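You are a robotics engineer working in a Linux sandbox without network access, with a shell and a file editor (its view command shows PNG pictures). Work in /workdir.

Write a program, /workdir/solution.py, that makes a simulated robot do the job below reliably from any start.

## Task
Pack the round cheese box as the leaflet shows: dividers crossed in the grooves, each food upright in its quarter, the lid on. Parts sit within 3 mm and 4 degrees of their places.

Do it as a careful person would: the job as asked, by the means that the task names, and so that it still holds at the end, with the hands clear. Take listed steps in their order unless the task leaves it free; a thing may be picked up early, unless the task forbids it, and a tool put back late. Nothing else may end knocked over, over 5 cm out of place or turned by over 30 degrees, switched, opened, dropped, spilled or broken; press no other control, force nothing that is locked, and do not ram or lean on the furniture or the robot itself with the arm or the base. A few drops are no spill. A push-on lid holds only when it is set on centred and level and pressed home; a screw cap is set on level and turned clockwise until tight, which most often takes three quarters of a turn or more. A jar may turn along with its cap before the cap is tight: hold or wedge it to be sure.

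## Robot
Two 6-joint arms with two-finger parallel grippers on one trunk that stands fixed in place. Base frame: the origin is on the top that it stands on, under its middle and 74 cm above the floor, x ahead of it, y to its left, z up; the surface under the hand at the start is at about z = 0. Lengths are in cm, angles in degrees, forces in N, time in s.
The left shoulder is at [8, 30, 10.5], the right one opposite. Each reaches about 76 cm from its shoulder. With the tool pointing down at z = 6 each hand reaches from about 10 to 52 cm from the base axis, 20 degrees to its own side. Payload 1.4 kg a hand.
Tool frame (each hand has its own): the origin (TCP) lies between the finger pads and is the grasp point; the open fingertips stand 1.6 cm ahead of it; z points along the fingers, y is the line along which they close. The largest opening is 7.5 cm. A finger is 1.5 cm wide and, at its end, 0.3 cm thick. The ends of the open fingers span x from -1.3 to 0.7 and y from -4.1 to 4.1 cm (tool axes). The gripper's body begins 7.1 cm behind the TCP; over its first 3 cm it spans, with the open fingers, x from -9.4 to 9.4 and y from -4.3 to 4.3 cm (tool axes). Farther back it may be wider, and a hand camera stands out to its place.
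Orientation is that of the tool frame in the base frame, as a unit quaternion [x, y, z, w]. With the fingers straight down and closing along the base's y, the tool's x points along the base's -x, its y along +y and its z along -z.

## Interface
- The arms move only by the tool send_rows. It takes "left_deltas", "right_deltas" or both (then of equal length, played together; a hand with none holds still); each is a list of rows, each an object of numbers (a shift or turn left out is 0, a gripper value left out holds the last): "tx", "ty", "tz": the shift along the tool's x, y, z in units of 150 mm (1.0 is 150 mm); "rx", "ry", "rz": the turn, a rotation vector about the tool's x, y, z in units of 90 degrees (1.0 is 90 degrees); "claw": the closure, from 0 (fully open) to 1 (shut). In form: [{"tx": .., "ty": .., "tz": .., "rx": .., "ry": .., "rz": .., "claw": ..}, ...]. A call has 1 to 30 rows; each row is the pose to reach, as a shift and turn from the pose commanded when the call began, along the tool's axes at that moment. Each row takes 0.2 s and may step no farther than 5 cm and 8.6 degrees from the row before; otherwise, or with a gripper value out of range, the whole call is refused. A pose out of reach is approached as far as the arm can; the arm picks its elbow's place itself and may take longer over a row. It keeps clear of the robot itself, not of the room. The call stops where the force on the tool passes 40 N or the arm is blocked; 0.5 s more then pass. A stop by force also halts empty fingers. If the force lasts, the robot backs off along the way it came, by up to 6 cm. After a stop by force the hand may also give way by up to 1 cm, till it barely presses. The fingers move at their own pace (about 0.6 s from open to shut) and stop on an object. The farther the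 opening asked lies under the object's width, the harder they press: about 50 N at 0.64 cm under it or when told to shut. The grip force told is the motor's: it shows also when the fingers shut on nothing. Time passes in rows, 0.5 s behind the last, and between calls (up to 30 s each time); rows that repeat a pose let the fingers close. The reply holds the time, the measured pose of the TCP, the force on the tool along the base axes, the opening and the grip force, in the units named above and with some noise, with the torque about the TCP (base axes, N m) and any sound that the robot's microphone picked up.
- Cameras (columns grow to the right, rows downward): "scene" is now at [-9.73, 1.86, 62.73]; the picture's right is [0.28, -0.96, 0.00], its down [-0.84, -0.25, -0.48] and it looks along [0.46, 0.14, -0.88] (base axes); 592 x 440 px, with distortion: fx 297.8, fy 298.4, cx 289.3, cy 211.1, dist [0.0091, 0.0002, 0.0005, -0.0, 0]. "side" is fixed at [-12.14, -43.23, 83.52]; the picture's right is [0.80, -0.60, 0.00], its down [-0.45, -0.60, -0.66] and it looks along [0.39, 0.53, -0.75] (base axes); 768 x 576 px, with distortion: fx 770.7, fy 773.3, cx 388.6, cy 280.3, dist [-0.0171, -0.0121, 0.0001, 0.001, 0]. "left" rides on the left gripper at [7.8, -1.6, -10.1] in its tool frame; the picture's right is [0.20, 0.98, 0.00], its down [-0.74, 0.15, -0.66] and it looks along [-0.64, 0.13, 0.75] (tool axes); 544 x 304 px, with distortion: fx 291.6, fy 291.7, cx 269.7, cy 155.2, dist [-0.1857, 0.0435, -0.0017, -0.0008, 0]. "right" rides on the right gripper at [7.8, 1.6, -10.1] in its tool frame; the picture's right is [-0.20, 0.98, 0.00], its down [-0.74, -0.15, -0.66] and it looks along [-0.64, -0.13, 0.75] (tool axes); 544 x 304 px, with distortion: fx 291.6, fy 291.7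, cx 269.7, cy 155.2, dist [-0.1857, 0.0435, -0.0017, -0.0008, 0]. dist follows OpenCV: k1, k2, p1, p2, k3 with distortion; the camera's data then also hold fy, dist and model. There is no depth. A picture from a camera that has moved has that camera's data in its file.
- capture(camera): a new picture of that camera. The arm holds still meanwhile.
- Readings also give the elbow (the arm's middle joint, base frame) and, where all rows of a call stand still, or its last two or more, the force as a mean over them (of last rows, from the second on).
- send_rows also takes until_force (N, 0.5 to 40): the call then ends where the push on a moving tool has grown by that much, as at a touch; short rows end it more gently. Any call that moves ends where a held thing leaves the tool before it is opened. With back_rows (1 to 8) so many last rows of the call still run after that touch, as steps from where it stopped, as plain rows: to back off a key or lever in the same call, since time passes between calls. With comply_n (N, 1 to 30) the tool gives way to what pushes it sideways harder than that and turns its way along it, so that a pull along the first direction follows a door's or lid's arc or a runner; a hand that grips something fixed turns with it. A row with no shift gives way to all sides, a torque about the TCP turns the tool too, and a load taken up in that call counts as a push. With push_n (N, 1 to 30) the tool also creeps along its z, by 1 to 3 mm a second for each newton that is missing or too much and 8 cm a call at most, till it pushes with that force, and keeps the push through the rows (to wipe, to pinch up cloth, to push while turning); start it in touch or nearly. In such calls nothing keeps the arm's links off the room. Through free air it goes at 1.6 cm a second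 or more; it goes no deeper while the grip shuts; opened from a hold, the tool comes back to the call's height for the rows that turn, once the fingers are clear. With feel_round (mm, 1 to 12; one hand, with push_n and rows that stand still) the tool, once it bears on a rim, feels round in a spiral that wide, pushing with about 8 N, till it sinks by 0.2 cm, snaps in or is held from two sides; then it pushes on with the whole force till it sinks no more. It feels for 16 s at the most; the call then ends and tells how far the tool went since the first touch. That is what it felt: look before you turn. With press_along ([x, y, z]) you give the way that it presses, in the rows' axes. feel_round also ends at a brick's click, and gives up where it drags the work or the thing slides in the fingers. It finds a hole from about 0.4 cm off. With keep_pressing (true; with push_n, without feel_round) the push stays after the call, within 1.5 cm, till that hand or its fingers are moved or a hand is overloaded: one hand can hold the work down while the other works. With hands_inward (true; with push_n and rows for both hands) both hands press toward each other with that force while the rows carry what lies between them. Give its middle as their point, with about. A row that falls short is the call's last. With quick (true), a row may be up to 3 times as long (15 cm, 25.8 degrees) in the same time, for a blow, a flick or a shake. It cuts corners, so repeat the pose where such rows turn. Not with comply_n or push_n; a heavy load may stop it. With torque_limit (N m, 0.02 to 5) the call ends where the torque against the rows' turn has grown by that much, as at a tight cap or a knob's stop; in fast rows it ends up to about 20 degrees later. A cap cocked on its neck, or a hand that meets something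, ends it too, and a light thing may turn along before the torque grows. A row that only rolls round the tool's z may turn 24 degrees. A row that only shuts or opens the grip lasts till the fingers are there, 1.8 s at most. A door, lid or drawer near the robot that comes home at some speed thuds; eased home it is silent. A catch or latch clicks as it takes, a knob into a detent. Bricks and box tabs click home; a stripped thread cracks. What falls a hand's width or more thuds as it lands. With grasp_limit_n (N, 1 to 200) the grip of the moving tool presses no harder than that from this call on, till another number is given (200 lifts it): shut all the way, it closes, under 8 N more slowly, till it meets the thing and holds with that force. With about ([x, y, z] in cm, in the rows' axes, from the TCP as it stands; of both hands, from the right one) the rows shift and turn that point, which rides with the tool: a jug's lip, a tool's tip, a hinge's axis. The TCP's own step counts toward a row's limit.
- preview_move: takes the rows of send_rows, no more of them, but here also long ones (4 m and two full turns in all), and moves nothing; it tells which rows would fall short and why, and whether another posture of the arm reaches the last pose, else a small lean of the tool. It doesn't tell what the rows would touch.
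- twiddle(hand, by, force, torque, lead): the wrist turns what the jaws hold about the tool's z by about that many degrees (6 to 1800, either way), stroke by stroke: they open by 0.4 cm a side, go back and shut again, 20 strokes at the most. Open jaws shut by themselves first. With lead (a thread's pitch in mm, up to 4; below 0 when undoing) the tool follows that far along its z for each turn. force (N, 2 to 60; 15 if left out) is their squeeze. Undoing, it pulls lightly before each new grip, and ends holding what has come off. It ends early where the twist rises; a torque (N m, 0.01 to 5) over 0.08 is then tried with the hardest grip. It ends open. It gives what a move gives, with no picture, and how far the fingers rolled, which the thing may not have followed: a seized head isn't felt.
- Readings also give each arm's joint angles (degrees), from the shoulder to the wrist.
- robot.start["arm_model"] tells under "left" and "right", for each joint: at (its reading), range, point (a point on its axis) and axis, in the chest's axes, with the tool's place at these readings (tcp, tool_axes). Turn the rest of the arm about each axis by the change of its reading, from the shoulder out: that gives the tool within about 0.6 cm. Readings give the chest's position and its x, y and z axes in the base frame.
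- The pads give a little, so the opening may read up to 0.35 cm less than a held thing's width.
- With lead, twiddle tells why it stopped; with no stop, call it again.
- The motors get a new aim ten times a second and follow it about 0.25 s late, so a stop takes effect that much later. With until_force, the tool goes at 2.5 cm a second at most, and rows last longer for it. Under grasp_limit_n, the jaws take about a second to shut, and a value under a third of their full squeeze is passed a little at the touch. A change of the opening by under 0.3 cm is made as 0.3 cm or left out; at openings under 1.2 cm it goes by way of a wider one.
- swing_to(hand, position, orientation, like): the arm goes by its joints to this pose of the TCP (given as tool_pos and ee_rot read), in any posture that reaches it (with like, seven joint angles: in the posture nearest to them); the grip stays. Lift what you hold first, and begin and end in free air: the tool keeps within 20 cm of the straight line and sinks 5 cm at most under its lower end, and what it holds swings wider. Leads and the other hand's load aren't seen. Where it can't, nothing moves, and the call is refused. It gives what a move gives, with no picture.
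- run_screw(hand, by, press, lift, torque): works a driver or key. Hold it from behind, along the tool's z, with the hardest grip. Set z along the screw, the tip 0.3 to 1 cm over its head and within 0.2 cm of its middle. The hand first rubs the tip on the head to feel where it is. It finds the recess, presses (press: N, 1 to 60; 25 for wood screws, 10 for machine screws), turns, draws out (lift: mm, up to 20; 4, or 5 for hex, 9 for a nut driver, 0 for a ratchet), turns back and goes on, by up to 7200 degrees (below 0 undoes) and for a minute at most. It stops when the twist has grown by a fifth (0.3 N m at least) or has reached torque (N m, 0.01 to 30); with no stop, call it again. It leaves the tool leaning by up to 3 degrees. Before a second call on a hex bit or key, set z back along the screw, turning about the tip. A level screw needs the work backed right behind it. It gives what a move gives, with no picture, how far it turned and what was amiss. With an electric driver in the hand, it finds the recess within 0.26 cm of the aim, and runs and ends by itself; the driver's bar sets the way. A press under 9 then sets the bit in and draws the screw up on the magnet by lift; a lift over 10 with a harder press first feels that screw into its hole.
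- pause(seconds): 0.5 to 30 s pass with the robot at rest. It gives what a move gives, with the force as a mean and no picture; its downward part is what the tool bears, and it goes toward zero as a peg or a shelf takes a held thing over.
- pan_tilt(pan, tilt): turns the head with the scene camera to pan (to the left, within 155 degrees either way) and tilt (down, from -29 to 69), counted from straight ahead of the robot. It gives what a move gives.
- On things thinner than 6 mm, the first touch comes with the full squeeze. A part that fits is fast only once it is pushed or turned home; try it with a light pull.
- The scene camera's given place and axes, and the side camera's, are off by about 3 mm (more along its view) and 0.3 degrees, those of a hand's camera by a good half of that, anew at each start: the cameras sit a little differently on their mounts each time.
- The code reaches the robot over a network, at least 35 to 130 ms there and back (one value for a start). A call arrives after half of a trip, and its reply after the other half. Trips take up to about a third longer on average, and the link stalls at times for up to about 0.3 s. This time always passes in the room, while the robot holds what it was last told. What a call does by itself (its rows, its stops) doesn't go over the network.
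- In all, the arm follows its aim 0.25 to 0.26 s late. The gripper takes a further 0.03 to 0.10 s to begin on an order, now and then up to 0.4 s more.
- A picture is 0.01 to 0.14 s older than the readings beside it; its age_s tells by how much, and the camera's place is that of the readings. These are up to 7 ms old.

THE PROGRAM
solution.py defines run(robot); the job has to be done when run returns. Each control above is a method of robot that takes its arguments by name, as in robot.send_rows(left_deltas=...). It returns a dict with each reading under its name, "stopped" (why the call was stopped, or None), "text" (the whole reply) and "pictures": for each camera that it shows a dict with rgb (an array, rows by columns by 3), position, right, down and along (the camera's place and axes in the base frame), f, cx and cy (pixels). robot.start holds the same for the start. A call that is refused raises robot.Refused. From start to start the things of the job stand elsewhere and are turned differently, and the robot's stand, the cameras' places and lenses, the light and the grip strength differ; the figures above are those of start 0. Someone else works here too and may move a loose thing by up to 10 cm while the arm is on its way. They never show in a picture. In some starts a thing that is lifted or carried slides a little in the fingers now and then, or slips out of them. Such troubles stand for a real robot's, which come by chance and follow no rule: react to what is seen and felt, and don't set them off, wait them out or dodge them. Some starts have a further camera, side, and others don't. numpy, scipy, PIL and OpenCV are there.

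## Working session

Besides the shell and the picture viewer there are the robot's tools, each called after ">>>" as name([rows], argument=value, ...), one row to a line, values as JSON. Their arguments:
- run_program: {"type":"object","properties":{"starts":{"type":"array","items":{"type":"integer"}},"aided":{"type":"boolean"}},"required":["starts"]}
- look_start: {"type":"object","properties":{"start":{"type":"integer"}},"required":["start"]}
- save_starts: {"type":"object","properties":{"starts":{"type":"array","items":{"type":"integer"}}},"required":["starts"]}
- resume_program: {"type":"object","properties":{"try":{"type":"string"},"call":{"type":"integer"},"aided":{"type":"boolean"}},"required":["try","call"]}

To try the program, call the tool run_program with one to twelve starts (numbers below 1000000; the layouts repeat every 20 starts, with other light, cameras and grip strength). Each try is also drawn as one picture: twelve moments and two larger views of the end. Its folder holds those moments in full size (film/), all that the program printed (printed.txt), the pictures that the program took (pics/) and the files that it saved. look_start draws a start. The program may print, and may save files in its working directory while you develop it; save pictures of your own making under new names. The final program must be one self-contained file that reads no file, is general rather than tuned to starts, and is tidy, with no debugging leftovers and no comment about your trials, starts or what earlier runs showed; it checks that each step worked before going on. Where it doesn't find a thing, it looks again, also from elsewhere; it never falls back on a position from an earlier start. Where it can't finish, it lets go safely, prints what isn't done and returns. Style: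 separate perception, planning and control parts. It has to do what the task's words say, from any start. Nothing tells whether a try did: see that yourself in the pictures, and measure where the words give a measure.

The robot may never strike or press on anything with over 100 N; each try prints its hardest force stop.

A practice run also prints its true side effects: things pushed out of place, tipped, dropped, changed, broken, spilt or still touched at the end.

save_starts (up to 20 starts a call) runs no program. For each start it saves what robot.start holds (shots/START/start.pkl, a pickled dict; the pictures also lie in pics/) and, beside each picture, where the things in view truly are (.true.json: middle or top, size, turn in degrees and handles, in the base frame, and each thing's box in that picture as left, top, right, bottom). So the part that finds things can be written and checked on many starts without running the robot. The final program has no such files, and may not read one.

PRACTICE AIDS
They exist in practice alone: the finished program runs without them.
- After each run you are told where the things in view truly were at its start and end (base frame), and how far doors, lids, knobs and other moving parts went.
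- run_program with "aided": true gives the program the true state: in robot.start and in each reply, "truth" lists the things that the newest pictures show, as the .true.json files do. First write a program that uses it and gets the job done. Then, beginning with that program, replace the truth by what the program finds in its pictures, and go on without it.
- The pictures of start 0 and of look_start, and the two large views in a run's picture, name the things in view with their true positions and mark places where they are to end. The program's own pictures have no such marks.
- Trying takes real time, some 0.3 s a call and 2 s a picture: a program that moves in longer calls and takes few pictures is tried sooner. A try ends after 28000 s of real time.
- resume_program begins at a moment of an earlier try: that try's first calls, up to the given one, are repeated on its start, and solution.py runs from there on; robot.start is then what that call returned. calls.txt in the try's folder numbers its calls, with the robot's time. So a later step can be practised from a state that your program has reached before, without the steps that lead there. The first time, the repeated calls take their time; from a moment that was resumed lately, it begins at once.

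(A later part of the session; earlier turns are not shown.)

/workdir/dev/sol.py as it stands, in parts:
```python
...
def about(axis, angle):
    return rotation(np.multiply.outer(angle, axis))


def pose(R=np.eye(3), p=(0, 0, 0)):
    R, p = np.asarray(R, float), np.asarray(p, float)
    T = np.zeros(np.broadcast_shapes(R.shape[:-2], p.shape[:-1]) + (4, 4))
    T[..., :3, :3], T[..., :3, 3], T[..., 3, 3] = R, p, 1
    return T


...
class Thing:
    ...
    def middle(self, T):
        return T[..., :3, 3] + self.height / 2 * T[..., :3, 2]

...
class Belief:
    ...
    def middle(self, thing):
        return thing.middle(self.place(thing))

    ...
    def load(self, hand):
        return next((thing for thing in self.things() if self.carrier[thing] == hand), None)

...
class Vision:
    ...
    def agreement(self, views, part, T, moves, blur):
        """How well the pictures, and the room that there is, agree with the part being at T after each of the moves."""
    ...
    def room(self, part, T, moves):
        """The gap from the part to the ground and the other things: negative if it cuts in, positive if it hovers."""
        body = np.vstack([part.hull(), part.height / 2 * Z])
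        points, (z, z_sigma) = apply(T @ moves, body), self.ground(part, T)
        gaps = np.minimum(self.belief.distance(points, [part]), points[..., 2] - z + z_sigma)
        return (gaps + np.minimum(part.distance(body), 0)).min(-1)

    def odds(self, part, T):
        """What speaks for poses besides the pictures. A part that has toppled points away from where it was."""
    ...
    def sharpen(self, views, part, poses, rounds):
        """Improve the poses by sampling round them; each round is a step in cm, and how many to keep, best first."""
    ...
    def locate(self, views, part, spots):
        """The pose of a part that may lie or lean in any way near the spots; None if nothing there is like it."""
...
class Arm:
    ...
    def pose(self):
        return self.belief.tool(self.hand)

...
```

```bash
cd /workdir/dev; export OMP_NUM_THREADS=1; (timeout 200 python le.py 038_start163 >/dev/null 2>&1 &); cat > t2.py <<'E'
import le,sys,numpy as np
from sol import *
for e in sys.argv[1:]:
    J,vs,p,spots,t=le.load(f'/tmp/le/038_start{e}.pkl');B,V=J.belief,J.vision
    T=V.locate(vs,p,spots);I=np.eye(4)[None]
    def rep(n,T): print(e,n,p.middle(T).round(1),T[:3,2].round(2),'agree %.2f %.2f odds %.2f room %.2f'%(V.agreement(vs,p,T,I,.04)[0],V.agreement(vs,p,T,I,.15)[0],V.odds(p,T[None])[0],V.room(p,T,I)[0]),[round(float(V.agreement([v],p,T,I,.04)[0]),2) for v in vs])
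    rep('found',T)
    for a in (0,90):
        R=about(Z,t['yaw']+a)@about(Y,t['tilt']);T=pose(R,t['centre'])@pose(p=-p.height/2*Z)
        T,=V.sharpen(vs,p,[T],((.3,1),(.2,1),(.14,1),(.08,1)));rep('true ',T)
E
python t2.py 161_01 161_03 161_11 165_01 165_03 160_01
```

```text
161_01 found [35.3  8.1  2.5] [0.03 0.02 1.  ] agree 1.46 1.46 odds 0.05 room 0.03 [1.55, 1.4, 1.49, 1.49, 1.38]
161_01 true  [35.3  8.1  3. ] [ 0.3  -0.95 -0.04] agree 1.40 1.42 odds -0.00 room 0.18 [1.58, 1.25, 1.46, 1.51, 1.23]
161_01 true  [35.4  8.1  3.1] [ 0.95  0.29 -0.07] agree 1.45 1.45 odds 0.04 room -0.09 [1.5, 1.44, 1.49, 1.48, 1.34]
161_03 found [35.4  8.   2.4] [ 0.07 -0.02  1.  ] agree 1.47 1.48 odds 0.05 room -0.05 [1.55, 1.43, 1.53, 1.51, 1.35]
161_03 true  [35.3  7.8  3.2] [ 0.27 -0.96 -0.06] agree 1.40 1.43 odds 0.00 room 0.38 [1.58, 1.3, 1.44, 1.51, 1.17]
161_03 true  [35.5  7.9  2.8] [ 0.97  0.22 -0.07] agree 1.40 1.40 odds 0.04 room -0.04 [1.52, 1.16, 1.53, 1.47, 1.3]
161_11 found [35.8  7.6  2.6] [ 0.04 -0.05  1.  ] agree 1.46 1.46 odds 0.05 room 0.11 [1.46, 1.46, 1.49, 1.51, 1.38]
161_11 true  [36.4  7.4  2.9] [ 0.29 -0.96 -0.01] agree 1.40 1.41 odds 0.02 room -0.07 [1.65, 1.09, 1.52, 1.45, 1.27]
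161_11 true  [36.   7.6  2.8] [ 0.97  0.23 -0.04] agree 1.42 1.43 odds 0.05 room 0.04 [1.45, 1.18, 1.47, 1.5, 1.51]
165_01 found [34.5  4.6  2.4] [-0.01 -0.05  1.  ] agree 1.44 1.45 odds 0.06 room -0.08 [1.49, 1.51, 1.39, 1.46, 1.37]
165_01 true  [34.4  4.5  3.1] [-0.18 -0.98  0.05] agree 1.31 1.33 odds 0.05 room -0.07 [1.35, 1.37, 1.13, 1.3, 1.4]
165_01 true  [34.4  4.6  3.1] [ 0.99 -0.09 -0.14] agree 1.45 1.46 odds 0.02 room 0.03 [1.36, 1.65, 1.32, 1.48, 1.46]
165_03 found [34.9  6.6  2.4] [ 0.   -0.05  1.  ] agree 1.41 1.41 odds 0.05 room -0.08 [1.44, 1.33, 1.44, 1.44, 1.41]
165_03 true  [35.   6.6  2.7] [-0.01 -1.   -0.01] agree 1.34 1.34 odds -0.00 room -0.09 [1.41, 1.17, 1.34, 1.39, 1.37]
165_03 true  [35.1  6.4  2.2] [0.99 0.16 0.  ] agree 1.31 1.31 odds 0.01 room -0.15 [1.28, 1.38, 1.28, 1.29, 1.34]
160_01 found [33.8 12.3  2.5] [-0.04  0.05  1.  ] agree 1.57 1.57 odds 0.05 room -0.00 [1.55, 1.62, 1.51, 1.54, 1.65]
160_01 true  [33.8 12.3  2.6] [ 0.06 -0.06  1.  ] agree 1.57 1.57 odds 0.05 room -0.10 [1.56, 1.62, 1.5, 1.54, 1.64]
160_01 true  [33.8 12.3  2.6] [ 0.05 -0.05  1.  ] agree 1.58 1.58 odds 0.05 room -0.09 [1.56, 1.62, 1.51, 1.55, 1.65]
```

```bash
cd /workdir; wc -l src/*.py; ls dev | head -100; cat dev/build.py
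```

```text
   133 src/p0_geometry.py
   596 src/p1_models.py
   694 src/p2_perception.py
   284 src/p3_planning.py
   137 src/p4_control.py
   551 src/p5_job.py
  2395 total
a1.py
a2.py
brief.sh
bs.py
build.py
c1.py
chk.py
common.py
d1.py
d2.py
dbg.py
e.py
e1.py
e2.py
e2b.py
e3.py
e4.py
e5.py
e6.py
e_a.py
e_b.py
e_c.py
ed.py
edit1.py
edit10.py
edit11.py
edit12.py
edit13.py
edit2.py
edit3.py
edit4.py
edit5.py
edit6.py
edit7.py
edit8.py
edit9.py
eps.py
epv.py
ev.py
fa.pkl
fb.pkl
fin.py
fit_004_start1.pkl
fit_004_start14.pkl
fit_004_start3.pkl
fit_all.pkl
fit_all2.pkl
g1.py
g1.txt
g2.py
g22.txt
g3.py
g4.py
harness.py
hb.py
hf.py
hg.py
hk.py
hs.py
hv.py
ib.py
ib2.py
ib_make.py
ims.pkl
j1.py
j2.py
jm.py
kin.py
l1.py
l2.py
lb.py
lc.py
ld.py
le.py
leaf.py
list.py
lt.py
lv.py
m0.png
m1.png
m1.py
m2.py
m3.py
m4.py
m5.py
mont.py
mv.py
p6.png
p7.png
per.py
pf.py
pf2.py
pf3.py
pf4.py
qb.py
r1.py
r2.py
r3.py
r4.py
reach.py
import glob,sys
src=''.join(open(f).read() for f in sorted(glob.glob('/workdir/src/p*.py'))).rstrip()+'\n'
open('/workdir/dev/sol.py','w').write(src)
if len(sys.argv)>1:
    if sys.argv[1]!='final':
        for f in sys.argv[1:]: src+='\n\n'+open(f'/workdir/dev/{f}.py').read()
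    open('/workdir/solution.py','w').write(src)
```

```bash
cd /workdir; cat src/p0*.py src/p1*.py
```

```text
"""Pack the round cheese box: two crossed dividers, four foods, then the lid.

The file has these parts:
  geometry    poses and rotations
  models      the shapes of the arms and of the things
  perception  edge fits in the pictures, fused into one belief about things and arm errors
  planning    grips, viewpoints and routes that are in reach and clear of everything
  control     moving one arm and its fingers
  job         the steps of the leaflet, each checked, and recovery from setbacks

Lengths are in cm, angles in degrees, forces in N. Poses are 4 x 4 matrices, or stacks of them.
"""
from collections import namedtuple
from contextlib import contextmanager, suppress
from copy import copy
from itertools import product

import cv2
import numpy as np
from scipy.spatial.transform import Rotation

HANDS = ("left", "right")


class Setback(Exception):
    """A step did not work out; the job looks around again and retries."""


class NoRoute(Setback):
    """A move was not begun, since something is in the way."""


# ======================================================================================
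# Geometry
# ======================================================================================

X, Y, Z = np.eye(3)


def unit(v):
    return v / (np.linalg.norm(v, axis=-1, keepdims=True) + 1e-12)


def dot(a, b):
    return (a * b).sum(-1)


def wrap(angle, period=360):
    return (angle + period / 2) % period - period / 2


def heading(v):
    return np.degrees(np.arctan2(v[..., 1], v[..., 0]))


def level(angle):
    """The level unit vector with this heading."""
    a = np.radians(angle)
    return np.stack([np.cos(a), np.sin(a), np.zeros_like(a)], -1)


def rotation(vector):
    vector = np.asarray(vector, float)
    matrices = Rotation.from_rotvec(vector.reshape(-1, 3), degrees=True).as_matrix()
    return matrices.reshape(vector.shape[:-1] + (3, 3))


def about(axis, angle):
    return rotation(np.multiply.outer(angle, axis))


def pose(R=np.eye(3), p=(0, 0, 0)):
    R, p = np.asarray(R, float), np.asarray(p, float)
    T = np.zeros(np.broadcast_shapes(R.shape[:-2], p.shape[:-1]) + (4, 4))
    T[..., :3, :3], T[..., :3, 3], T[..., 3, 3] = R, p, 1
    return T


def invert(T):
    R = np.swapaxes(T[..., :3, :3], -1, -2)
    return pose(R, -dot(R, T[..., None, :3, 3]))


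def apply(T, points):
    return points @ np.swapaxes(T[..., :3, :3], -1, -2) + T[..., None, :3, 3]


def twist(x):
    """The pose given by a shift and a rotation vector."""
    return pose(rotation(x[..., 3:]), x[..., :3])


def untwist(T):
    turn = Rotation.from_matrix(T[..., :3, :3].reshape(-1, 3, 3)).as_rotvec(degrees=True)
    return np.concatenate([T[..., :3, 3], turn.reshape(T.shape[:-2] + (3,))], -1)


def raised(T, height):
    return pose(p=np.multiply.outer(height, Z)) @ T


def tilt_of(T):
    return np.degrees(np.arccos(np.clip(T[2, 2], -1, 1)))


def grid(*axes):
    """All combinations of the values, as one array per axis."""
    return [a.ravel() for a in np.meshgrid(*axes, indexing="ij")]


FINGERS_DOWN = np.diag([-1.0, 1.0, -1.0])


def tool_pose(p, yaw, pitch, roll=0.0):
    """The hand's camera looks towards yaw; a positive pitch points the fingers that way too."""
    return pose(about(Z, yaw) @ about(-Y, pitch) @ about(X, roll) @ FINGERS_DOWN, p)


def tool_angles(T):
    R = T[..., :3, :3] @ FINGERS_DOWN
    return (heading(R[..., 0]), np.degrees(np.arcsin(R[..., 2, 0])),
            np.degrees(np.arctan2(R[..., 2, 1], R[..., 2, 2])))


def read_tool(reply, hand):
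    return pose(Rotation.from_quat(reply[hand + "_ee_rot"]).as_matrix(), reply[hand + "_tool_pos"])


def read_camera(picture):
    axes = np.array([picture["right"], picture["down"], picture["along"]]).T
    return pose(Rotation.from_matrix(axes).as_matrix(), picture["position"])


# ======================================================================================
# Models: the arms
# ======================================================================================

MAX_OPENING = 7.5
NO_POINTS = np.zeros((0, 3))
TIP = 1.6 * Z
# Cross sections of a finger in the tool frame: z, x of its back, x of its front, thickness.
FINGER = np.array([(1.6, 0.6, -0.5, 0.3), (-0.9, 0.75, -3.1, 0.8), (-3.0, 0.85, -5.8, 1.6),
                   (-5.5, 0.85, -9.0, 2.3), (-9.0, 0.85, -9.0, 2.3)])
PALM = np.array([(x, y, z) for x in (0.7, -3, -6, -9.5) for y in (-3.7, 0, 3.7) for z in (-7, -9.5)])


def ball_gap(centres, radii, other_centres, other_radii):
    gaps = np.linalg.norm(centres[..., :, None, :] - other_centres[..., None, :, :], axis=-1)
    return (gaps - radii[:, None] - other_radii).min((-1, -2))


def finger_section(z):
    return (np.interp(z, FINGER[::-1, 0], FINGER[::-1, k]) for k in (1, 2, 3))


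def finger_corners(z, opening):
    """Corners of both fingers' cross sections at the heights z, indexed [finger, height, corner]."""
    back, front, thick = finger_section(z)
    return np.array([[(x, side * (opening / 2 + y), z) for x in (back, front) for y in (0 * z, thick)]
                     for side in (-1, 1)]).transpose(0, 3, 1, 2)


def finger_edges(opening):
    return finger_corners(np.r_[np.arange(1.6, -4, -0.25), -4.5, -5.5], opening).reshape(-1, 3)


def finger_distance(points, opening):
    """Signed distance from the fingers, of points in the tool frame."""
    x, y, z = np.moveaxis(points, -1, 0)
    back, front, thick = finger_section(z)
    out = np.abs(y) - opening / 2
    return np.maximum.reduce([x - back, 0.7 * (front - x), -out, out - thick, z - TIP[2]])


class Linkage:
    """Closed-form kinematics of one arm: a turning base, three pitch joints, a side and a roll joint."""

    MIN_BEND, MAX_SIDE = 22, 68  # these keep it away from its singular postures
    UPPER_ARM = slice(0, 6)  # of the chain of links

    def __init__(self, start, hand):
        model, used = start["arm_model"][hand], [0, 1, 3, 4, 5, 6]
        points = np.array(model["point"])[used] + start["chest position"]
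        axes = np.array(model["axis"])[used]
        tool = pose(np.array(model["tool_axes"]).T, np.add(model["tcp"], start["chest position"]))
        wrist = points[5] + axes[5] * dot(points[4] - points[5], axes[5])
        self.wrist = apply(invert(tool), wrist[None])[0]
        self.base = points[0] * (1, 1, 0)
        self.shoulder = np.linalg.norm((points[1] - points[0])[:2]), points[1, 2]
        self.lengths = np.linalg.norm(np.diff([*points[1:4], wrist], axis=0), axis=1)
        self.limits = np.array(model["range"])[used]
        self.limits[1:4] += (self.solve(tool)[0] - np.array(model["at"])[used])[1:4, None]
        self.limits[0] = -120, 120
        self.limits[2, 0] = self.MIN_BEND
        self.limits[4] = -self.MAX_SIDE, self.MAX_SIDE
        self.mount = invert(read_tool(start, hand)) @ read_camera(start["pictures"][hand])

    def solve(self, T):
        """Joint angles, a point on each joint's axis, and the axes, for the tool pose T."""
        upper, fore, short = self.lengths
        wrist = T[..., :3, :3] @ self.wrist + T[..., :3, 3]
        out = unit((wrist - self.base) * (1, 1, 0))
        across, fingers = np.cross(Z, out), T[..., :3, 2]
        down = unit(fingers - across * dot(fingers, across)[..., None])
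        side_axis = np.cross(down, across)
        shoulder = self.base + out * self.shoulder[0] + Z * self.shoulder[1]
        knuckle = wrist - short * down
        span = np.linalg.norm(knuckle - shoulder, axis=-1)
        bend = np.arccos(np.clip((span ** 2 - upper ** 2 - fore ** 2) / (2 * upper * fore), -1, 1))
        lean = (np.arctan2(dot(knuckle - shoulder, out), (knuckle - shoulder)[..., 2])
                - np.arctan2(fore * np.sin(bend), upper + fore * np.cos(bend)))
        elbow = shoulder + upper * (out * np.sin(lean)[..., None] + Z * np.cos(lean)[..., None])
        dip = np.pi - np.arctan2(dot(down, out), -down[..., 2])
        angles = np.stack([np.arctan2(out[..., 1], out[..., 0]), lean, bend, dip - lean - bend,
                           np.arcsin(dot(fingers, across)),
                           np.arctan2(dot(side_axis, T[..., :3, 1]), -dot(side_axis, T[..., :3, 0]))], -1)
        points = np.stack(np.broadcast_arrays(self.base, shoulder, elbow, knuckle, wrist, wrist), -2)
        axes = np.stack(np.broadcast_arrays(Z, across, across, across, side_axis, fingers), -2)
        return np.degrees(angles), points, axes

    def slack(self, T):
        """Degrees left to the nearest joint limit; negative when T is out of reach."""
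        angles = self.solve(T)[0]
        return np.minimum(angles - self.limits[:, 0], self.limits[:, 1] - angles).min(-1)

    def turned(self, T, angles):
        """The tool pose T after each joint has turned by its angle."""
        _, points, axes = self.solve(T)
        for joint in range(5, -1, -1):
            R = rotation(axes[..., joint, :] * angles[..., joint, None])
            T = pose(R, points[..., joint, :] - dot(R, points[..., None, joint, :])) @ T
        return T

    def gravity(self, T):
        """Rough torque (N m) of the arm's weight about each joint."""
        _, points, axes = self.solve(T)
        _, shoulder, elbow, knuckle = np.moveaxis(points, -2, 0)[:4]
        hand = T[..., :3, :3] @ (self.wrist + 4.6 * Z) + T[..., :3, 3]
        loads = [((shoulder + elbow) / 2, 0.8, 1), (elbow, 0.5, 1), ((elbow + knuckle) / 2, 0.6, 2),
                 (knuckle, 0.4, 2), (hand, 0.9, 5)]
        return sum(dot(axes, np.cross(centre[..., None, :] - points, -0.0981 * mass * Z)) * (np.arange(6) <= joint)
                   for centre, mass, joint in loads)

    def links(self, T):
        """Centres and radii of a chain of balls that covers the arm up to its wrist and the motor beside that."""
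        _, points, axes = self.solve(T)
        chain = [(points[..., 0, :] + 6 * Z, 5.5)]
        for a, b, count, radius in ((1, 2, 5, 4.8), (2, 3, 5, 4.5), (3, 4, 2, 4.0)):
            chain += [(points[..., a, :] + (points[..., b, :] - points[..., a, :]) * k / count, radius)
                      for k in range(count)]
        chain += [(points[..., 4, :] + out * axes[..., 4, :], 4.0) for out in (0, 7)]
        return np.stack([c for c, _ in chain], -2), np.array([r for _, r in chain])

    def housing(self, T):
        """Balls that cover the hand's motor, its camera and its palm."""
        camera = self.mount[:3, 3]
        centres = np.vstack([self.wrist + 5.5 * Z, camera * (0.4, 0.5, 1.1), camera, PALM])
        return apply(T, centres), np.r_[3.5, 2.0, 2.3, np.full(len(PALM), 0.8)]

    def self_gap(self, T):
        """From the hand to its own shoulder and upper arm; the robot won't go where this is negative."""
        (centres, radii), (hand, sizes) = self.links(T), self.housing(T)
        return ball_gap(hand, sizes + 0.4 * (sizes > 1), centres[..., self.UPPER_ARM, :], radii[self.UPPER_ARM])

    def balls(self, T, fingers=NO_POINTS):
        """The links and the housing, and these points on the fingers."""
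        centres, radii = zip(self.links(T), self.housing(T), (apply(T, fingers), np.zeros(len(fingers))))
        return np.concatenate(centres, -2), np.concatenate(radii)


# ======================================================================================
# Models: the things
# ======================================================================================
# A thing's frame has its origin under its middle, z up. Colours are "tones": the logarithms of
# brightness, of red over green and of green over blue, less those of the wooden table.
# An edge is a row of: point, tangent, a direction across it, and the way the tone changes in
# that direction (zero if it may change in any way).
# A patch is a row of: point, tone, tolerance.

ANY, BRIGHTER, GREENER, YELLOWER = np.array([(0, 0, 0), (1, 0, 0), (-0.45, -0.89, 0), (0.5, 0.4, 0.77)])
WOOD = (0.0, 0.0, 0.0, 0.4, 0.06, 0.09)
TRAY_FLOOR = 0.4


def edges_along(points, tangents, across, change):
    return np.hstack(np.broadcast_arrays(points, tangents, np.array(across, float), change))


def line_edges(a, b, count, across, change):
    a, b = np.array(a, float), np.array(b, float)
    return edges_along(a + np.outer((np.arange(count) + 0.5) / count, b - a), unit(b - a), across, change)


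def spokes(count):
    return level(np.linspace(0, 360, 2 * count, endpoint=False)[1::2])


def ring_edges(out, radius, z, across, change):
    return edges_along(out * radius + z * Z, np.cross(Z, out), across, change)


def facing(out, eye, radius):
    """The spokes on the side of a cylinder that the eye sees squarely."""
    return out[out @ eye > radius + 0.2 * np.hypot(*eye[:2])]


def drum_edges(eye, radius, low, high, fillet, count=40, top=True, foot=True):
    """The outline of a cylinder round z with rounded rims."""
    out, rows = spokes(count), []
    far = out @ eye < radius
    for z, way, wanted in ((high - fillet, Z, top), (low + fillet, -Z, foot)):
        if wanted:
            arc = out[far == (way @ (eye - z * Z) > 0)]
            core, tangent = arc * (radius - fillet) + z * Z, np.cross(Z, arc)
            normal = unit(np.cross(tangent, eye - core))
            normal *= np.sign(dot(normal, arc + way))[:, None]
            rows.append(edges_along(core + fillet * normal, tangent, normal, ANY))
    distance = np.hypot(*eye[:2])
    if distance > radius + 1:
        for side in level(heading(eye) + np.array([-1, 1]) * np.degrees(np.arccos(radius / distance))):
            rows.append(line_edges(side * radius + (low + fillet) * Z, side * radius + (high - fillet) * Z,
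                                   max(2, round(2 * (high - low))), side, ANY))
    return np.vstack(rows)


def patches_at(points, colour, light=0.0):
    """light is how much more they face the ceiling than they do when the thing stands upright."""
    rows = np.hstack([points, np.tile(colour, (len(points), 1))])
    rows[:, 3] += 0.35 * light
    return rows


def block_distance(points, centre, half):
    gap = np.abs(points - centre) - half
    return np.linalg.norm(np.maximum(gap, 0), axis=-1) + np.minimum(gap.max(-1), 0)


def drum_distance(points, radius, low, high, bore=None):
    r = np.hypot(points[..., 0], points[..., 1])
    radial = r - radius if bore is None else np.maximum(r - radius, bore - r)
    axial = np.maximum(low - points[..., 2], points[..., 2] - high)
    return np.hypot(np.maximum(radial, 0), np.maximum(axial, 0)) + np.minimum(np.maximum(radial, axial), 0)


def tips_at(points, yaw, pitch, roll=0.0):
    """Tool poses with the fingertips at the points."""
    return tool_pose(points, yaw, pitch, roll) @ pose(p=-TIP)


# A way to rest: the thing's pose over a spot on the ground, and the turns about the vertical that
# are worth trying, as seen from a camera.
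Posture = namedtuple("Posture", "pose yaws")


class Thing:
    """A shape that can be found in pictures and kept clear of."""

    name = ""
    radius = height = 0.0
    symmetry = 0  # the least turn about z that leaves it unchanged; 0 for a round thing
< truncated lines 361-431 >
...75, 1.226, Z, GREENER), ring_edges(near, 8.75, 3.309, -Z, GREENER),
                self.shows_inside(eye, ring_edges(floor, self.bore, 0.42, -floor, BRIGHTER))]
        return np.vstack(rows + [self.groove_edges(eye)] * self.grooves_known)

    def patches(self, eye):
        return np.vstack([patches_at(facing(spokes(24), eye, 8.75) * 8.75 + 2.27 * Z, self.band),
                          patches_at(spokes(12) * 8.52 + self.height * Z, (0.1, 0, 0, 0.5, 0.08, 0.12))])

    def distance(self, points):
        ribs = np.stack([np.abs(points[..., :2]).max(-1), np.abs(points[..., :2]).min(-1), points[..., 2]], -1)
        return np.minimum.reduce([drum_distance(points, self.radius, 0, self.height, self.bore),
                                  drum_distance(points, self.radius, 0, self.floor),
                                  block_distance(ribs, (8.0, 0, 2.4), (0.45, 0.7, 2.4))])


class Leaflet(Thing):
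    """The leaflet's foot runs along x, and it leans back towards y."""

    name, radius, height, symmetry = "leaflet", 21.0, 26.5, 360
    slope = about(-X, 29)
    paper = (0.2, -0.1, -0.18, 0.25, 0.04, 0.05)

    def edges(self, eye):
        up, half = self.slope[:, 2], self.radius * X
        return np.vstack([line_edges(0.4 * up - half, 0.4 * up + half, 40, up, (0.4, -0.45, -0.8))]
                         + [line_edges(s * half + up, s * half + 12 * up, 12, s * X, ANY) for s in (-1, 1)])

    def patches(self, eye):
        row = np.outer(np.linspace(-19.5, 19.5, 10), X)
        return np.vstack([patches_at(row + 2.2 * self.slope[:, 2], self.paper),
                          patches_at(row[::3] - 1.5 * Y, WOOD),
                          patches_at(np.outer((-23, 23), X) + Y, WOOD)])

    def distance(self, points):
        return block_distance(points @ self.slope, (0, 5, 15), (self.radius, 5, 16))


class Tray:
    """A flat rectangle with a rim, round these points of the table."""

    rim_height = 1.2

    def __init__(self, points):
        centre, size, yaw = cv2.minAreaRect(points.astype(np.float32))
        self.frame, self.half = invert(pose(about(Z, yaw), (*centre, 0))), np.array(size) / 2

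    def inset(self, points):
        """How far within its outline the points are."""
        return (self.half - np.abs(apply(self.frame, points)[..., :2])).min(-1)

    def distance(self, points):
        """From its rim."""
        return np.maximum(np.abs(self.inset(points)) - 0.5, points[..., 2] - self.rim_height)


class Rack:
    """The two pairs of blocks on the tray between which a divider stands at the pose T."""

    def __init__(self, T):
        self.frame = invert(T)

    def distance(self, points):
        return block_distance(np.abs(apply(self.frame, points)), (4.9, 0, 0), (0.6, 0.95, 1.6))


# Tool poses in a part's frame to choose from, how well each holds it, its width there, the force to use,
# by how many degrees it may sway about the tool's x, and how exactly the hand has to be placed.
Grips = namedtuple("Grips", "poses merits width squeeze sway tolerance", defaults=[0.25, 0.13])


class Part(Thing):
    """A thing to be packed."""

    play = (1.2, 2.0)  # by how much the open fingers are wider than it: at least, and where there is room
    stands = True      # on its own, so that it can be put down and gripped anew
    seat = None        # its pose in the packed box, whose x points right and y away from the robot
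    tolerance = None   # from that pose: sideways, in height and in degrees
    lean = (1, 1)      # how much a lean towards its x and its y counts

    def grips(self):
        """The grips by which it can be packed."""
        raise NotImplementedError

    def rescue_grips(self):
        """Further kinds of grips, by which it can be picked up when it has fallen over."""
        return []

    def turns(self):
        """Turns about z that leave it unchanged."""
        return pose(about(Z, np.arange(0.0, 360, self.symmetry or 7.5)))

    def lookalikes(self, T):
        """Other poses in which it has much the same outline as at T."""
        return []


class Divider(Part):
    radius, height, width, chamfer, symmetry = 8.2, 4.4, 0.4, 0.3, 180
    entry, tolerance, lean, stands = Box.rib_top, (0.5, 0.25, 2.0), (1, 0.35), False
    colour = (-0.5, 0.1, 0.09, 0.55, 0.07, 0.1)

    def __init__(self, name, notch_up, yaw):
        self.name, self.notch_up, self.yaw = name, notch_up, yaw
        self.seat = pose(about(Z, yaw), Box.floor * Z)

    def postures(self):
        return super().postures() + [  # flat on the ground, and on the blocks of its tray
            Posture(pose(about(X, 90), (0, self.height / 2, z)), np.arange(-84.0, 90, 6))
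            for z in (self.width / 2, 1.8)]

    def edges(self, eye):
        near, top = np.sign(eye[1]) * 0.2 * Y, self.height * Z
        low, high = (2.4, 4.1) if self.notch_up else (0.3, 2.0)
        rows = [line_edges(near + (x, 0, low), near + (x, 0, high), 5, X, ANY)
                for x in (-0.27, 0.27) if abs(eye[1]) > abs(eye[0])]
        for out in (X, -X):
            inner, outer = 0.8 * out, 7.8 * out
            rim = top + (-near if eye[2] > self.height else near)
            rows.append(line_edges(rim + inner, rim + outer, 18, Z, ANY))
            if eye[2] - self.height > abs(eye[1]):
                rows.append(line_edges(top + near + inner, top + near + outer, 18, -near, BRIGHTER))
            if abs(eye[1]) > 1:
                foot = -near if eye[2] < 0 else near
                rows.append(line_edges(foot + inner, foot + outer, 18, -Z, ANY))
            end = self.radius * out + (-near if out @ eye > self.radius else near)
            rows.append(line_edges(end + 0.4 * Z, end + 4.0 * Z, 12, out, ANY))
            rows += self.corner_edges(eye, out)
        return np.vstack(rows)

    def corner_edges(self, eye, out):
        """The short edges across the chamfered corners of one end, which show from nearby and edge-on."""
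        end, c = self.radius * out, self.chamfer
        corners = (end - c * out, end + c * Z, end + (self.height - c) * Z, end - c * out + self.height * Z)
        faces = unit(np.array([-Z, out - Z, out, out + Z, Z]))
        return [line_edges(corner - 0.12 * Y, corner + 0.12 * Y, 4, out + Z, ANY) for k, corner in enumerate(corners)
                if (faces[k:k + 2] @ unit(eye - corner)).max() > 0.3
                and abs(unit(eye - corner)[1]) < 0.5 and np.linalg.norm(eye - corner) < 18]

    def patches(self, eye):
        """On its face; seen edge-on, that mirrors its surroundings, and then on its upper edge."""
        x, z = grid((-7.4, -5, -2.5, 2.5, 5, 7.4), (1.2, 3.2))
        if abs(unit(eye)[1]) < 0.2:
            z = 0 * x + self.height * (eye[2] > 0)
        return patches_at(np.c_[x, 0 * x, z], self.colour)

    def distance(self, points):
        return block_distance(points, (0, 0, self.height / 2), (self.radius, self.width / 2, self.height / 2))

    def hull(self):
        return np.stack(grid(np.linspace(-self.radius, self.radius, 17), (-0.2, 0.2), (0, self.height)), -1)

    def grips(self):
        offset, depth, pitch = grid((-4, -3.2, -2.6, 2.6, 3.2, 4), (1.5, 2.1), np.arange(-10.0, 41, 5))
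        merits = -np.abs(pitch - 18) / 60 - np.abs(offset) / 5 + 0.1 * (offset > 0) + depth
        return Grips(tips_at(np.c_[offset, 0 * offset, self.height - depth], 0, pitch), merits, self.width, 40)

    def on_face(self, poses):
        """Into its own frame, from one that lies on either of its faces with x along it and z up."""
        return np.concatenate([pose(about(X, side), self.height / 2 * Z) @ poses for side in (-90, 90)])

    def rescue_grips(self):
        """By an end, by its lower edge, or from one long edge to the other."""
        upright = self.grips()
        yaw, slant = grid((0, 180), np.arange(-40.0, 41, 10))
        ends = tips_at((self.radius - 2.2, 0, self.height / 2), yaw, yaw - 90 + slant)
        offset, pitch, skew = grid((-6.5, -4, -1.6, 1.6, 4, 6.5), np.arange(-10.0, 41, 10), np.arange(-24.0, 25, 8))
        across = pose(about(X, skew)) @ tips_at(np.outer(offset, X), 0, pitch)
        across[:, :3, 3] += across[:, :3, 2] * (0.25 + np.abs(skew) / 26)[:, None]
        merits = -np.abs(pitch - 5) / 40 - np.abs(skew) / 16 - np.abs(offset) / 5
        return [Grips(ends, 1 - np.abs(slant) / 60, self.width, 40),
                upright._replace(poses=pose(about(X, 180), self.height * Z) @ upright.poses),
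                Grips(self.on_face(across), np.tile(merits, 2), self.height, 12, 5, 0.3)]

    def touches(self):
        """With the fingertips just before the end that its x points to, when it lies on either face."""
        yaw, pitch = np.array([(0, -10), (0, 0), (0, 10), (0, 20), (180, 25), (180, 35), (180, 45)], float).T
        poses = self.on_face(tips_at((self.radius + 1.1, 0, -0.15), yaw, pitch))
        return Grips(poses, np.zeros(len(poses)), 0, 0)


class Food(Part):
    """A round food; rings are its printed edges: radius, height and the change of tone upwards."""

    play, tolerance = (0.45, 1.6), (0.25, 0.3, 3.0)
    plain_ends = (Z, -Z)

    def __init__(self, name, quarter, radius, height, fillet, squeeze, top, side, rings=(), shows_rim=False):
        self.name, self.radius, self.height, self.fillet = name, radius, height, fillet
        self.top, self.side, self.rings, self.shows_rim = top, side, rings, shows_rim
        self.squeeze = squeeze
        self.seat = pose(p=(3.25 * quarter[0], 3.25 * quarter[1], Box.floor))

    def silhouette(self, eye):
        return drum_edges(eye, self.radius, 0, self.height, self.fillet)

    def postures(self):
        lying = pose(about(Y, 90), (-self.height / 2, 0, self.radius))
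        return super().postures() + [Posture(lying, np.arange(0.0, 360, 22.5))]

    def lookalikes(self, T):
        turns = [about(Z, yaw) @ about(Y, tilt) for tilt, count in zip(range(0, 181, 30), (1, 6, 12, 16, 12, 6, 1))
                 for yaw in np.linspace(0, 360, count, endpoint=False)]
        return list(pose(turns, self.middle(T)) @ pose(p=-self.height / 2 * Z))

    def end_looks(self, eye, up, end):
        """The rim and the face of the end with this normal."""
        middle, near = (Z + end) * self.height / 2, facing(spokes(40), eye, self.radius)
        shade, inset = (end - near) @ up, 0.3 * self.fillet
        rim = ring_edges(near, self.radius - inset, middle[2] - inset * end[2], end, np.outer(np.sign(shade), BRIGHTER))
        face = patches_at(spokes(8) * (self.radius - 0.7) + middle, self.top, end @ up - 1)
        return rim[(np.abs(shade) > 0.4) & self.shows_rim], face

    def looks(self, eye, up):
        near, around = facing(spokes(40), eye, self.radius), facing(spokes(12), eye, self.radius)
        z, colour = self.side
        rows = [(np.vstack([self.silhouette(eye), *(ring_edges(near, r, z, Z, change) for r, z, change in self.rings)]),
                 patches_at(around * self.radius + z * Z, colour, around @ up))]
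        rows += [self.end_looks(eye, up, end) for end in self.plain_ends
                 if eye @ end > (end[2] > 0) * self.height + 2]
        return map(np.vstack, zip(*rows))

    def grips(self):
        shift, depth, pitch = grid((-0.4, 0.0, 0.4, 0.8), (1.3, 1.7), np.arange(10.0, 41, 5))
        merits = -np.abs(pitch - 20) / 100 - np.abs(shift) / 4 + depth / 4
        poses = tips_at(np.c_[shift, 0 * shift, self.height - depth], 0, pitch)
        return Grips(poses, merits, 2 * self.radius, self.squeeze)

    def rescue_grips(self):
        """Across its middle, which leaves its top free; or, where there is no room for that, by its two ends."""
        pitch = np.arange(120.0, 286, 5)
        poses = tips_at(self.height / 2 * Z, 0, pitch) @ pose(p=0.8 * Z)
        side, shift = grid((-90, 90), (-0.6, 0.0, 0.6, 1.2))
        ends = pose(about(X, side), self.height / 2 * Z) @ tips_at(np.outer(shift, X) + (self.radius - 1.5) * Z, 0, 0)
        return [Grips(poses, -np.abs(pitch - 210) / 200, 2 * self.radius, self.squeeze),
                Grips(ends, -3 - np.abs(shift) / 2, self.height, self.squeeze)]


class Jar(Food):
    cap_radius, cap_foot, plain_ends = 2.03, 3.33, (Z,)

    def postures(self):
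        return super().postures() + [Posture(pose(about(X, 180), self.height * Z), [0.0])]

    def silhouette(self, eye):
        return np.vstack([drum_edges(eye, self.cap_radius, self.cap_foot, self.height, 0.05, foot=False),
                          drum_edges(eye, self.radius, 0, 3.2, 0.2, top=False)])


class Lid(Part):
    name, radius, height = "lid", 9.14, 4.0
    entry, tolerance = Box.height, (0.7, 0.18, 1.5)
    top, knob_foot, knob_radius = 1.62, 2.5, 1.27
    seat = pose(p=4.5 * Z)

    def edges(self, eye):
        out = spokes(100)
        near = facing(out, eye, self.radius)
        return np.vstack([drum_edges(eye, self.knob_radius, self.knob_foot, self.height, 0.25, count=24),
                          ring_edges(out, self.radius, self.top, out, ANY),
                          ring_edges(near, self.radius, 0, Z, ANY),
                          ring_edges(out, 7.29, self.top, out, GREENER),
                          ring_edges(out, 7.64, self.top, -out, GREENER)])

    def patches(self, eye):
        return np.vstack([patches_at(spokes(4) * 0.6 + self.height * Z, (-0.7, 0.12, -0.1, 0.45, 0.1, 0.12)),
                          patches_at(spokes(8) * 8.4 + self.top * Z, (0.2, -0.01, 0.03, 0.35, 0.06, 0.09))])

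    def distance(self, points):
        return np.minimum(drum_distance(points, self.radius, 0, self.top),
                          drum_distance(points, self.knob_radius, 0, self.height))

    def hull(self):
        return np.vstack([spokes(24) * self.radius, spokes(24) * self.radius + self.top * Z,
                          spokes(8) * self.knob_radius + self.height * Z])

    def grips(self):
        pitch = np.arange(5.0, 36, 5)
        return Grips(tips_at((self.top + 0.5) * Z, 0, pitch), -np.abs(pitch - 18) / 60, 2 * self.knob_radius, 40)


def leaflet_steps():
    """The parts in the order in which the leaflet packs them, each with its seat."""
    red, white = (-0.6, 0.7, -0.22, 0.6, 0.3, 0.12), (0.25, -0.11, -0.17, 0.45, 0.05, 0.07)
    return [
        Divider("divider with its notch up", True, 0),
        Divider("divider with its notch down", False, 90),
        Food("cheddar", (1, 1), 2.25, 3.7, 0.32, 6, red, (2.0, red)),
        Food("crackers", (-1, 1), 2.15, 4.08, 0.08, 6,
             (0.12, 0.08, 0.18, 0.35, 0.06, 0.08), (2.0, (-0.7, -0.6, -0.6, 0.6, 0.3, 0.25)),
             [(2.15, 1.15, -YELLOWER), (2.15, 2.85, YELLOWER)], shows_rim=True),
        Food("goat cheese", (-1, -1), 2.1, 3.58, 0.23, 5,
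             white, (2.4, (-0.1, -0.08, -0.14, 0.45, 0.06, 0.08)), shows_rim=True),
        Jar("jar", (1, -1), 2.1, 4.3, 0.05, 7,
            (-0.2, 0.1, 0.58, 0.7, 0.12, 0.25), (1.5, (-0.3, -0.07, -0.12, 0.6, 0.08, 0.12)),
            [(2.09, 0.67, BRIGHTER), (2.09, 2.28, -BRIGHTER), (2.03, 3.33, YELLOWER)]),
        Lid(),
    ]
```

```bash
cd /workdir; sed -n 222,305p src/p1_models.py
```

```text
class Thing:
    """A shape that can be found in pictures and kept clear of."""

    name = ""
    radius = height = 0.0
    symmetry = 0  # the least turn about z that leaves it unchanged; 0 for a round thing

    def postures(self):
        """The upright one comes first."""
        yaws = {0: [0.0], 180: np.arange(-84.0, 90, 6), 360: np.arange(-44.0, 45, 4)}[self.symmetry]
        return [Posture(np.eye(4), yaws)]

    def edges(self, eye):
        """The edges that show from the eye, which is given in the thing's frame."""
        raise NotImplementedError

    def patches(self, eye):
        """Spots of known colour that show from the eye."""
        raise NotImplementedError

    def looks(self, eye, up):
        """Its edges and patches, when the direction up in its frame points at the ceiling."""
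        return self.edges(eye), self.patches(eye)

    def distance(self, points):
        """Signed distance from the thing's surface."""
        return drum_distance(points, self.radius, 0, self.height)

    def hull(self):
        """Points round its underside and its top."""
        return np.vstack([spokes(16) * self.radius + z * Z for z in (0, self.height)])

    def middle(self, T):
        return T[..., :3, 3] + self.height / 2 * T[..., :3, 2]

    def wobble(self):
        """Shifts and turns about its middle that each move its outline by about 1 cm."""
        arms = np.cross(np.eye(3)[:, None], self.hull() - self.height / 2 * Z)
        return np.r_[1, 1, 1, np.degrees(0.9 / np.linalg.norm(arms, axis=-1).max(1))]


class Box(Thing):
    name, radius, height = "box", 8.7, 5.6
    bore, floor, rib_radius, rib_top = 8.33, 0.5, 7.54, 4.8
    band = (-0.8, -0.38, -0.04, 0.5, 0.22, 0.18)

    def __init__(self):
        self.grooves_known = False
        self.filled = set()  # headings of the pairs of grooves that hold a divider

    def shows_inside(self, eye, edges):
        points = edges[:, :3]
        at_rim = points + (eye - points) * ((self.height - points[:, 2]) / (eye[2] - points[:, 2]))[:, None]
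        return edges[np.hypot(at_rim[:, 0], at_rim[:, 1]) < self.bore - 0.2]

    def groove_edges(self, eye):
        """The ribs beside the empty grooves, and the tops of the dividers in the others."""
        rows = [np.zeros((0, 12))]
        for yaw in (0, 90, 180, 270):
            out = level(yaw)
            for side in (np.cross(Z, out), np.cross(out, Z)):
                if yaw % 180 in self.filled:
                    top = side * Divider.width / 2 + (self.floor + Divider.height) * Z
                    rows.append(line_edges(top + 0.8 * out, top + 7.4 * out, 14, -side,
                                           BRIGHTER if side @ eye > 1 else ANY))
                elif out @ eye < 5.5:
                    for offset, across in ((0.264, side), (0.70, -side)):
                        foot = out * self.rib_radius + side * offset
                        rows.append(line_edges(foot + Z, foot + 4.1 * Z, 12, across, BRIGHTER))
        return self.shows_inside(eye, np.vstack(rows))

    def edges(self, eye):
        out = spokes(120)
        far, near, floor = out[out @ eye < 6], out[out @ eye > 11], out[::2][out[::2] @ eye < 5]
        rows = [ring_edges(far, self.bore, self.height, far, BRIGHTER),
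                ring_edges(out, self.radius, self.height, out, ANY),
                ring_edges(near, 8.75, 1.226, Z, GREENER), ring_edges(near, 8.75, 3.309, -Z, GREENER),
                self.shows_inside(eye, ring_edges(floor, self.bore, 0.42, -floor, BRIGHTER))]
        return np.vstack(rows + [self.groove_edges(eye)] * self.grooves_known)

    def patches(self, eye):
        return np.vstack([patches_at(facing(spokes(24), eye, 8.75) * 8.75 + 2.27 * Z, self.band),
                          patches_at(spokes(12) * 8.52 + self.height * Z, (0.1, 0, 0, 0.5, 0.08, 0.12))])
```

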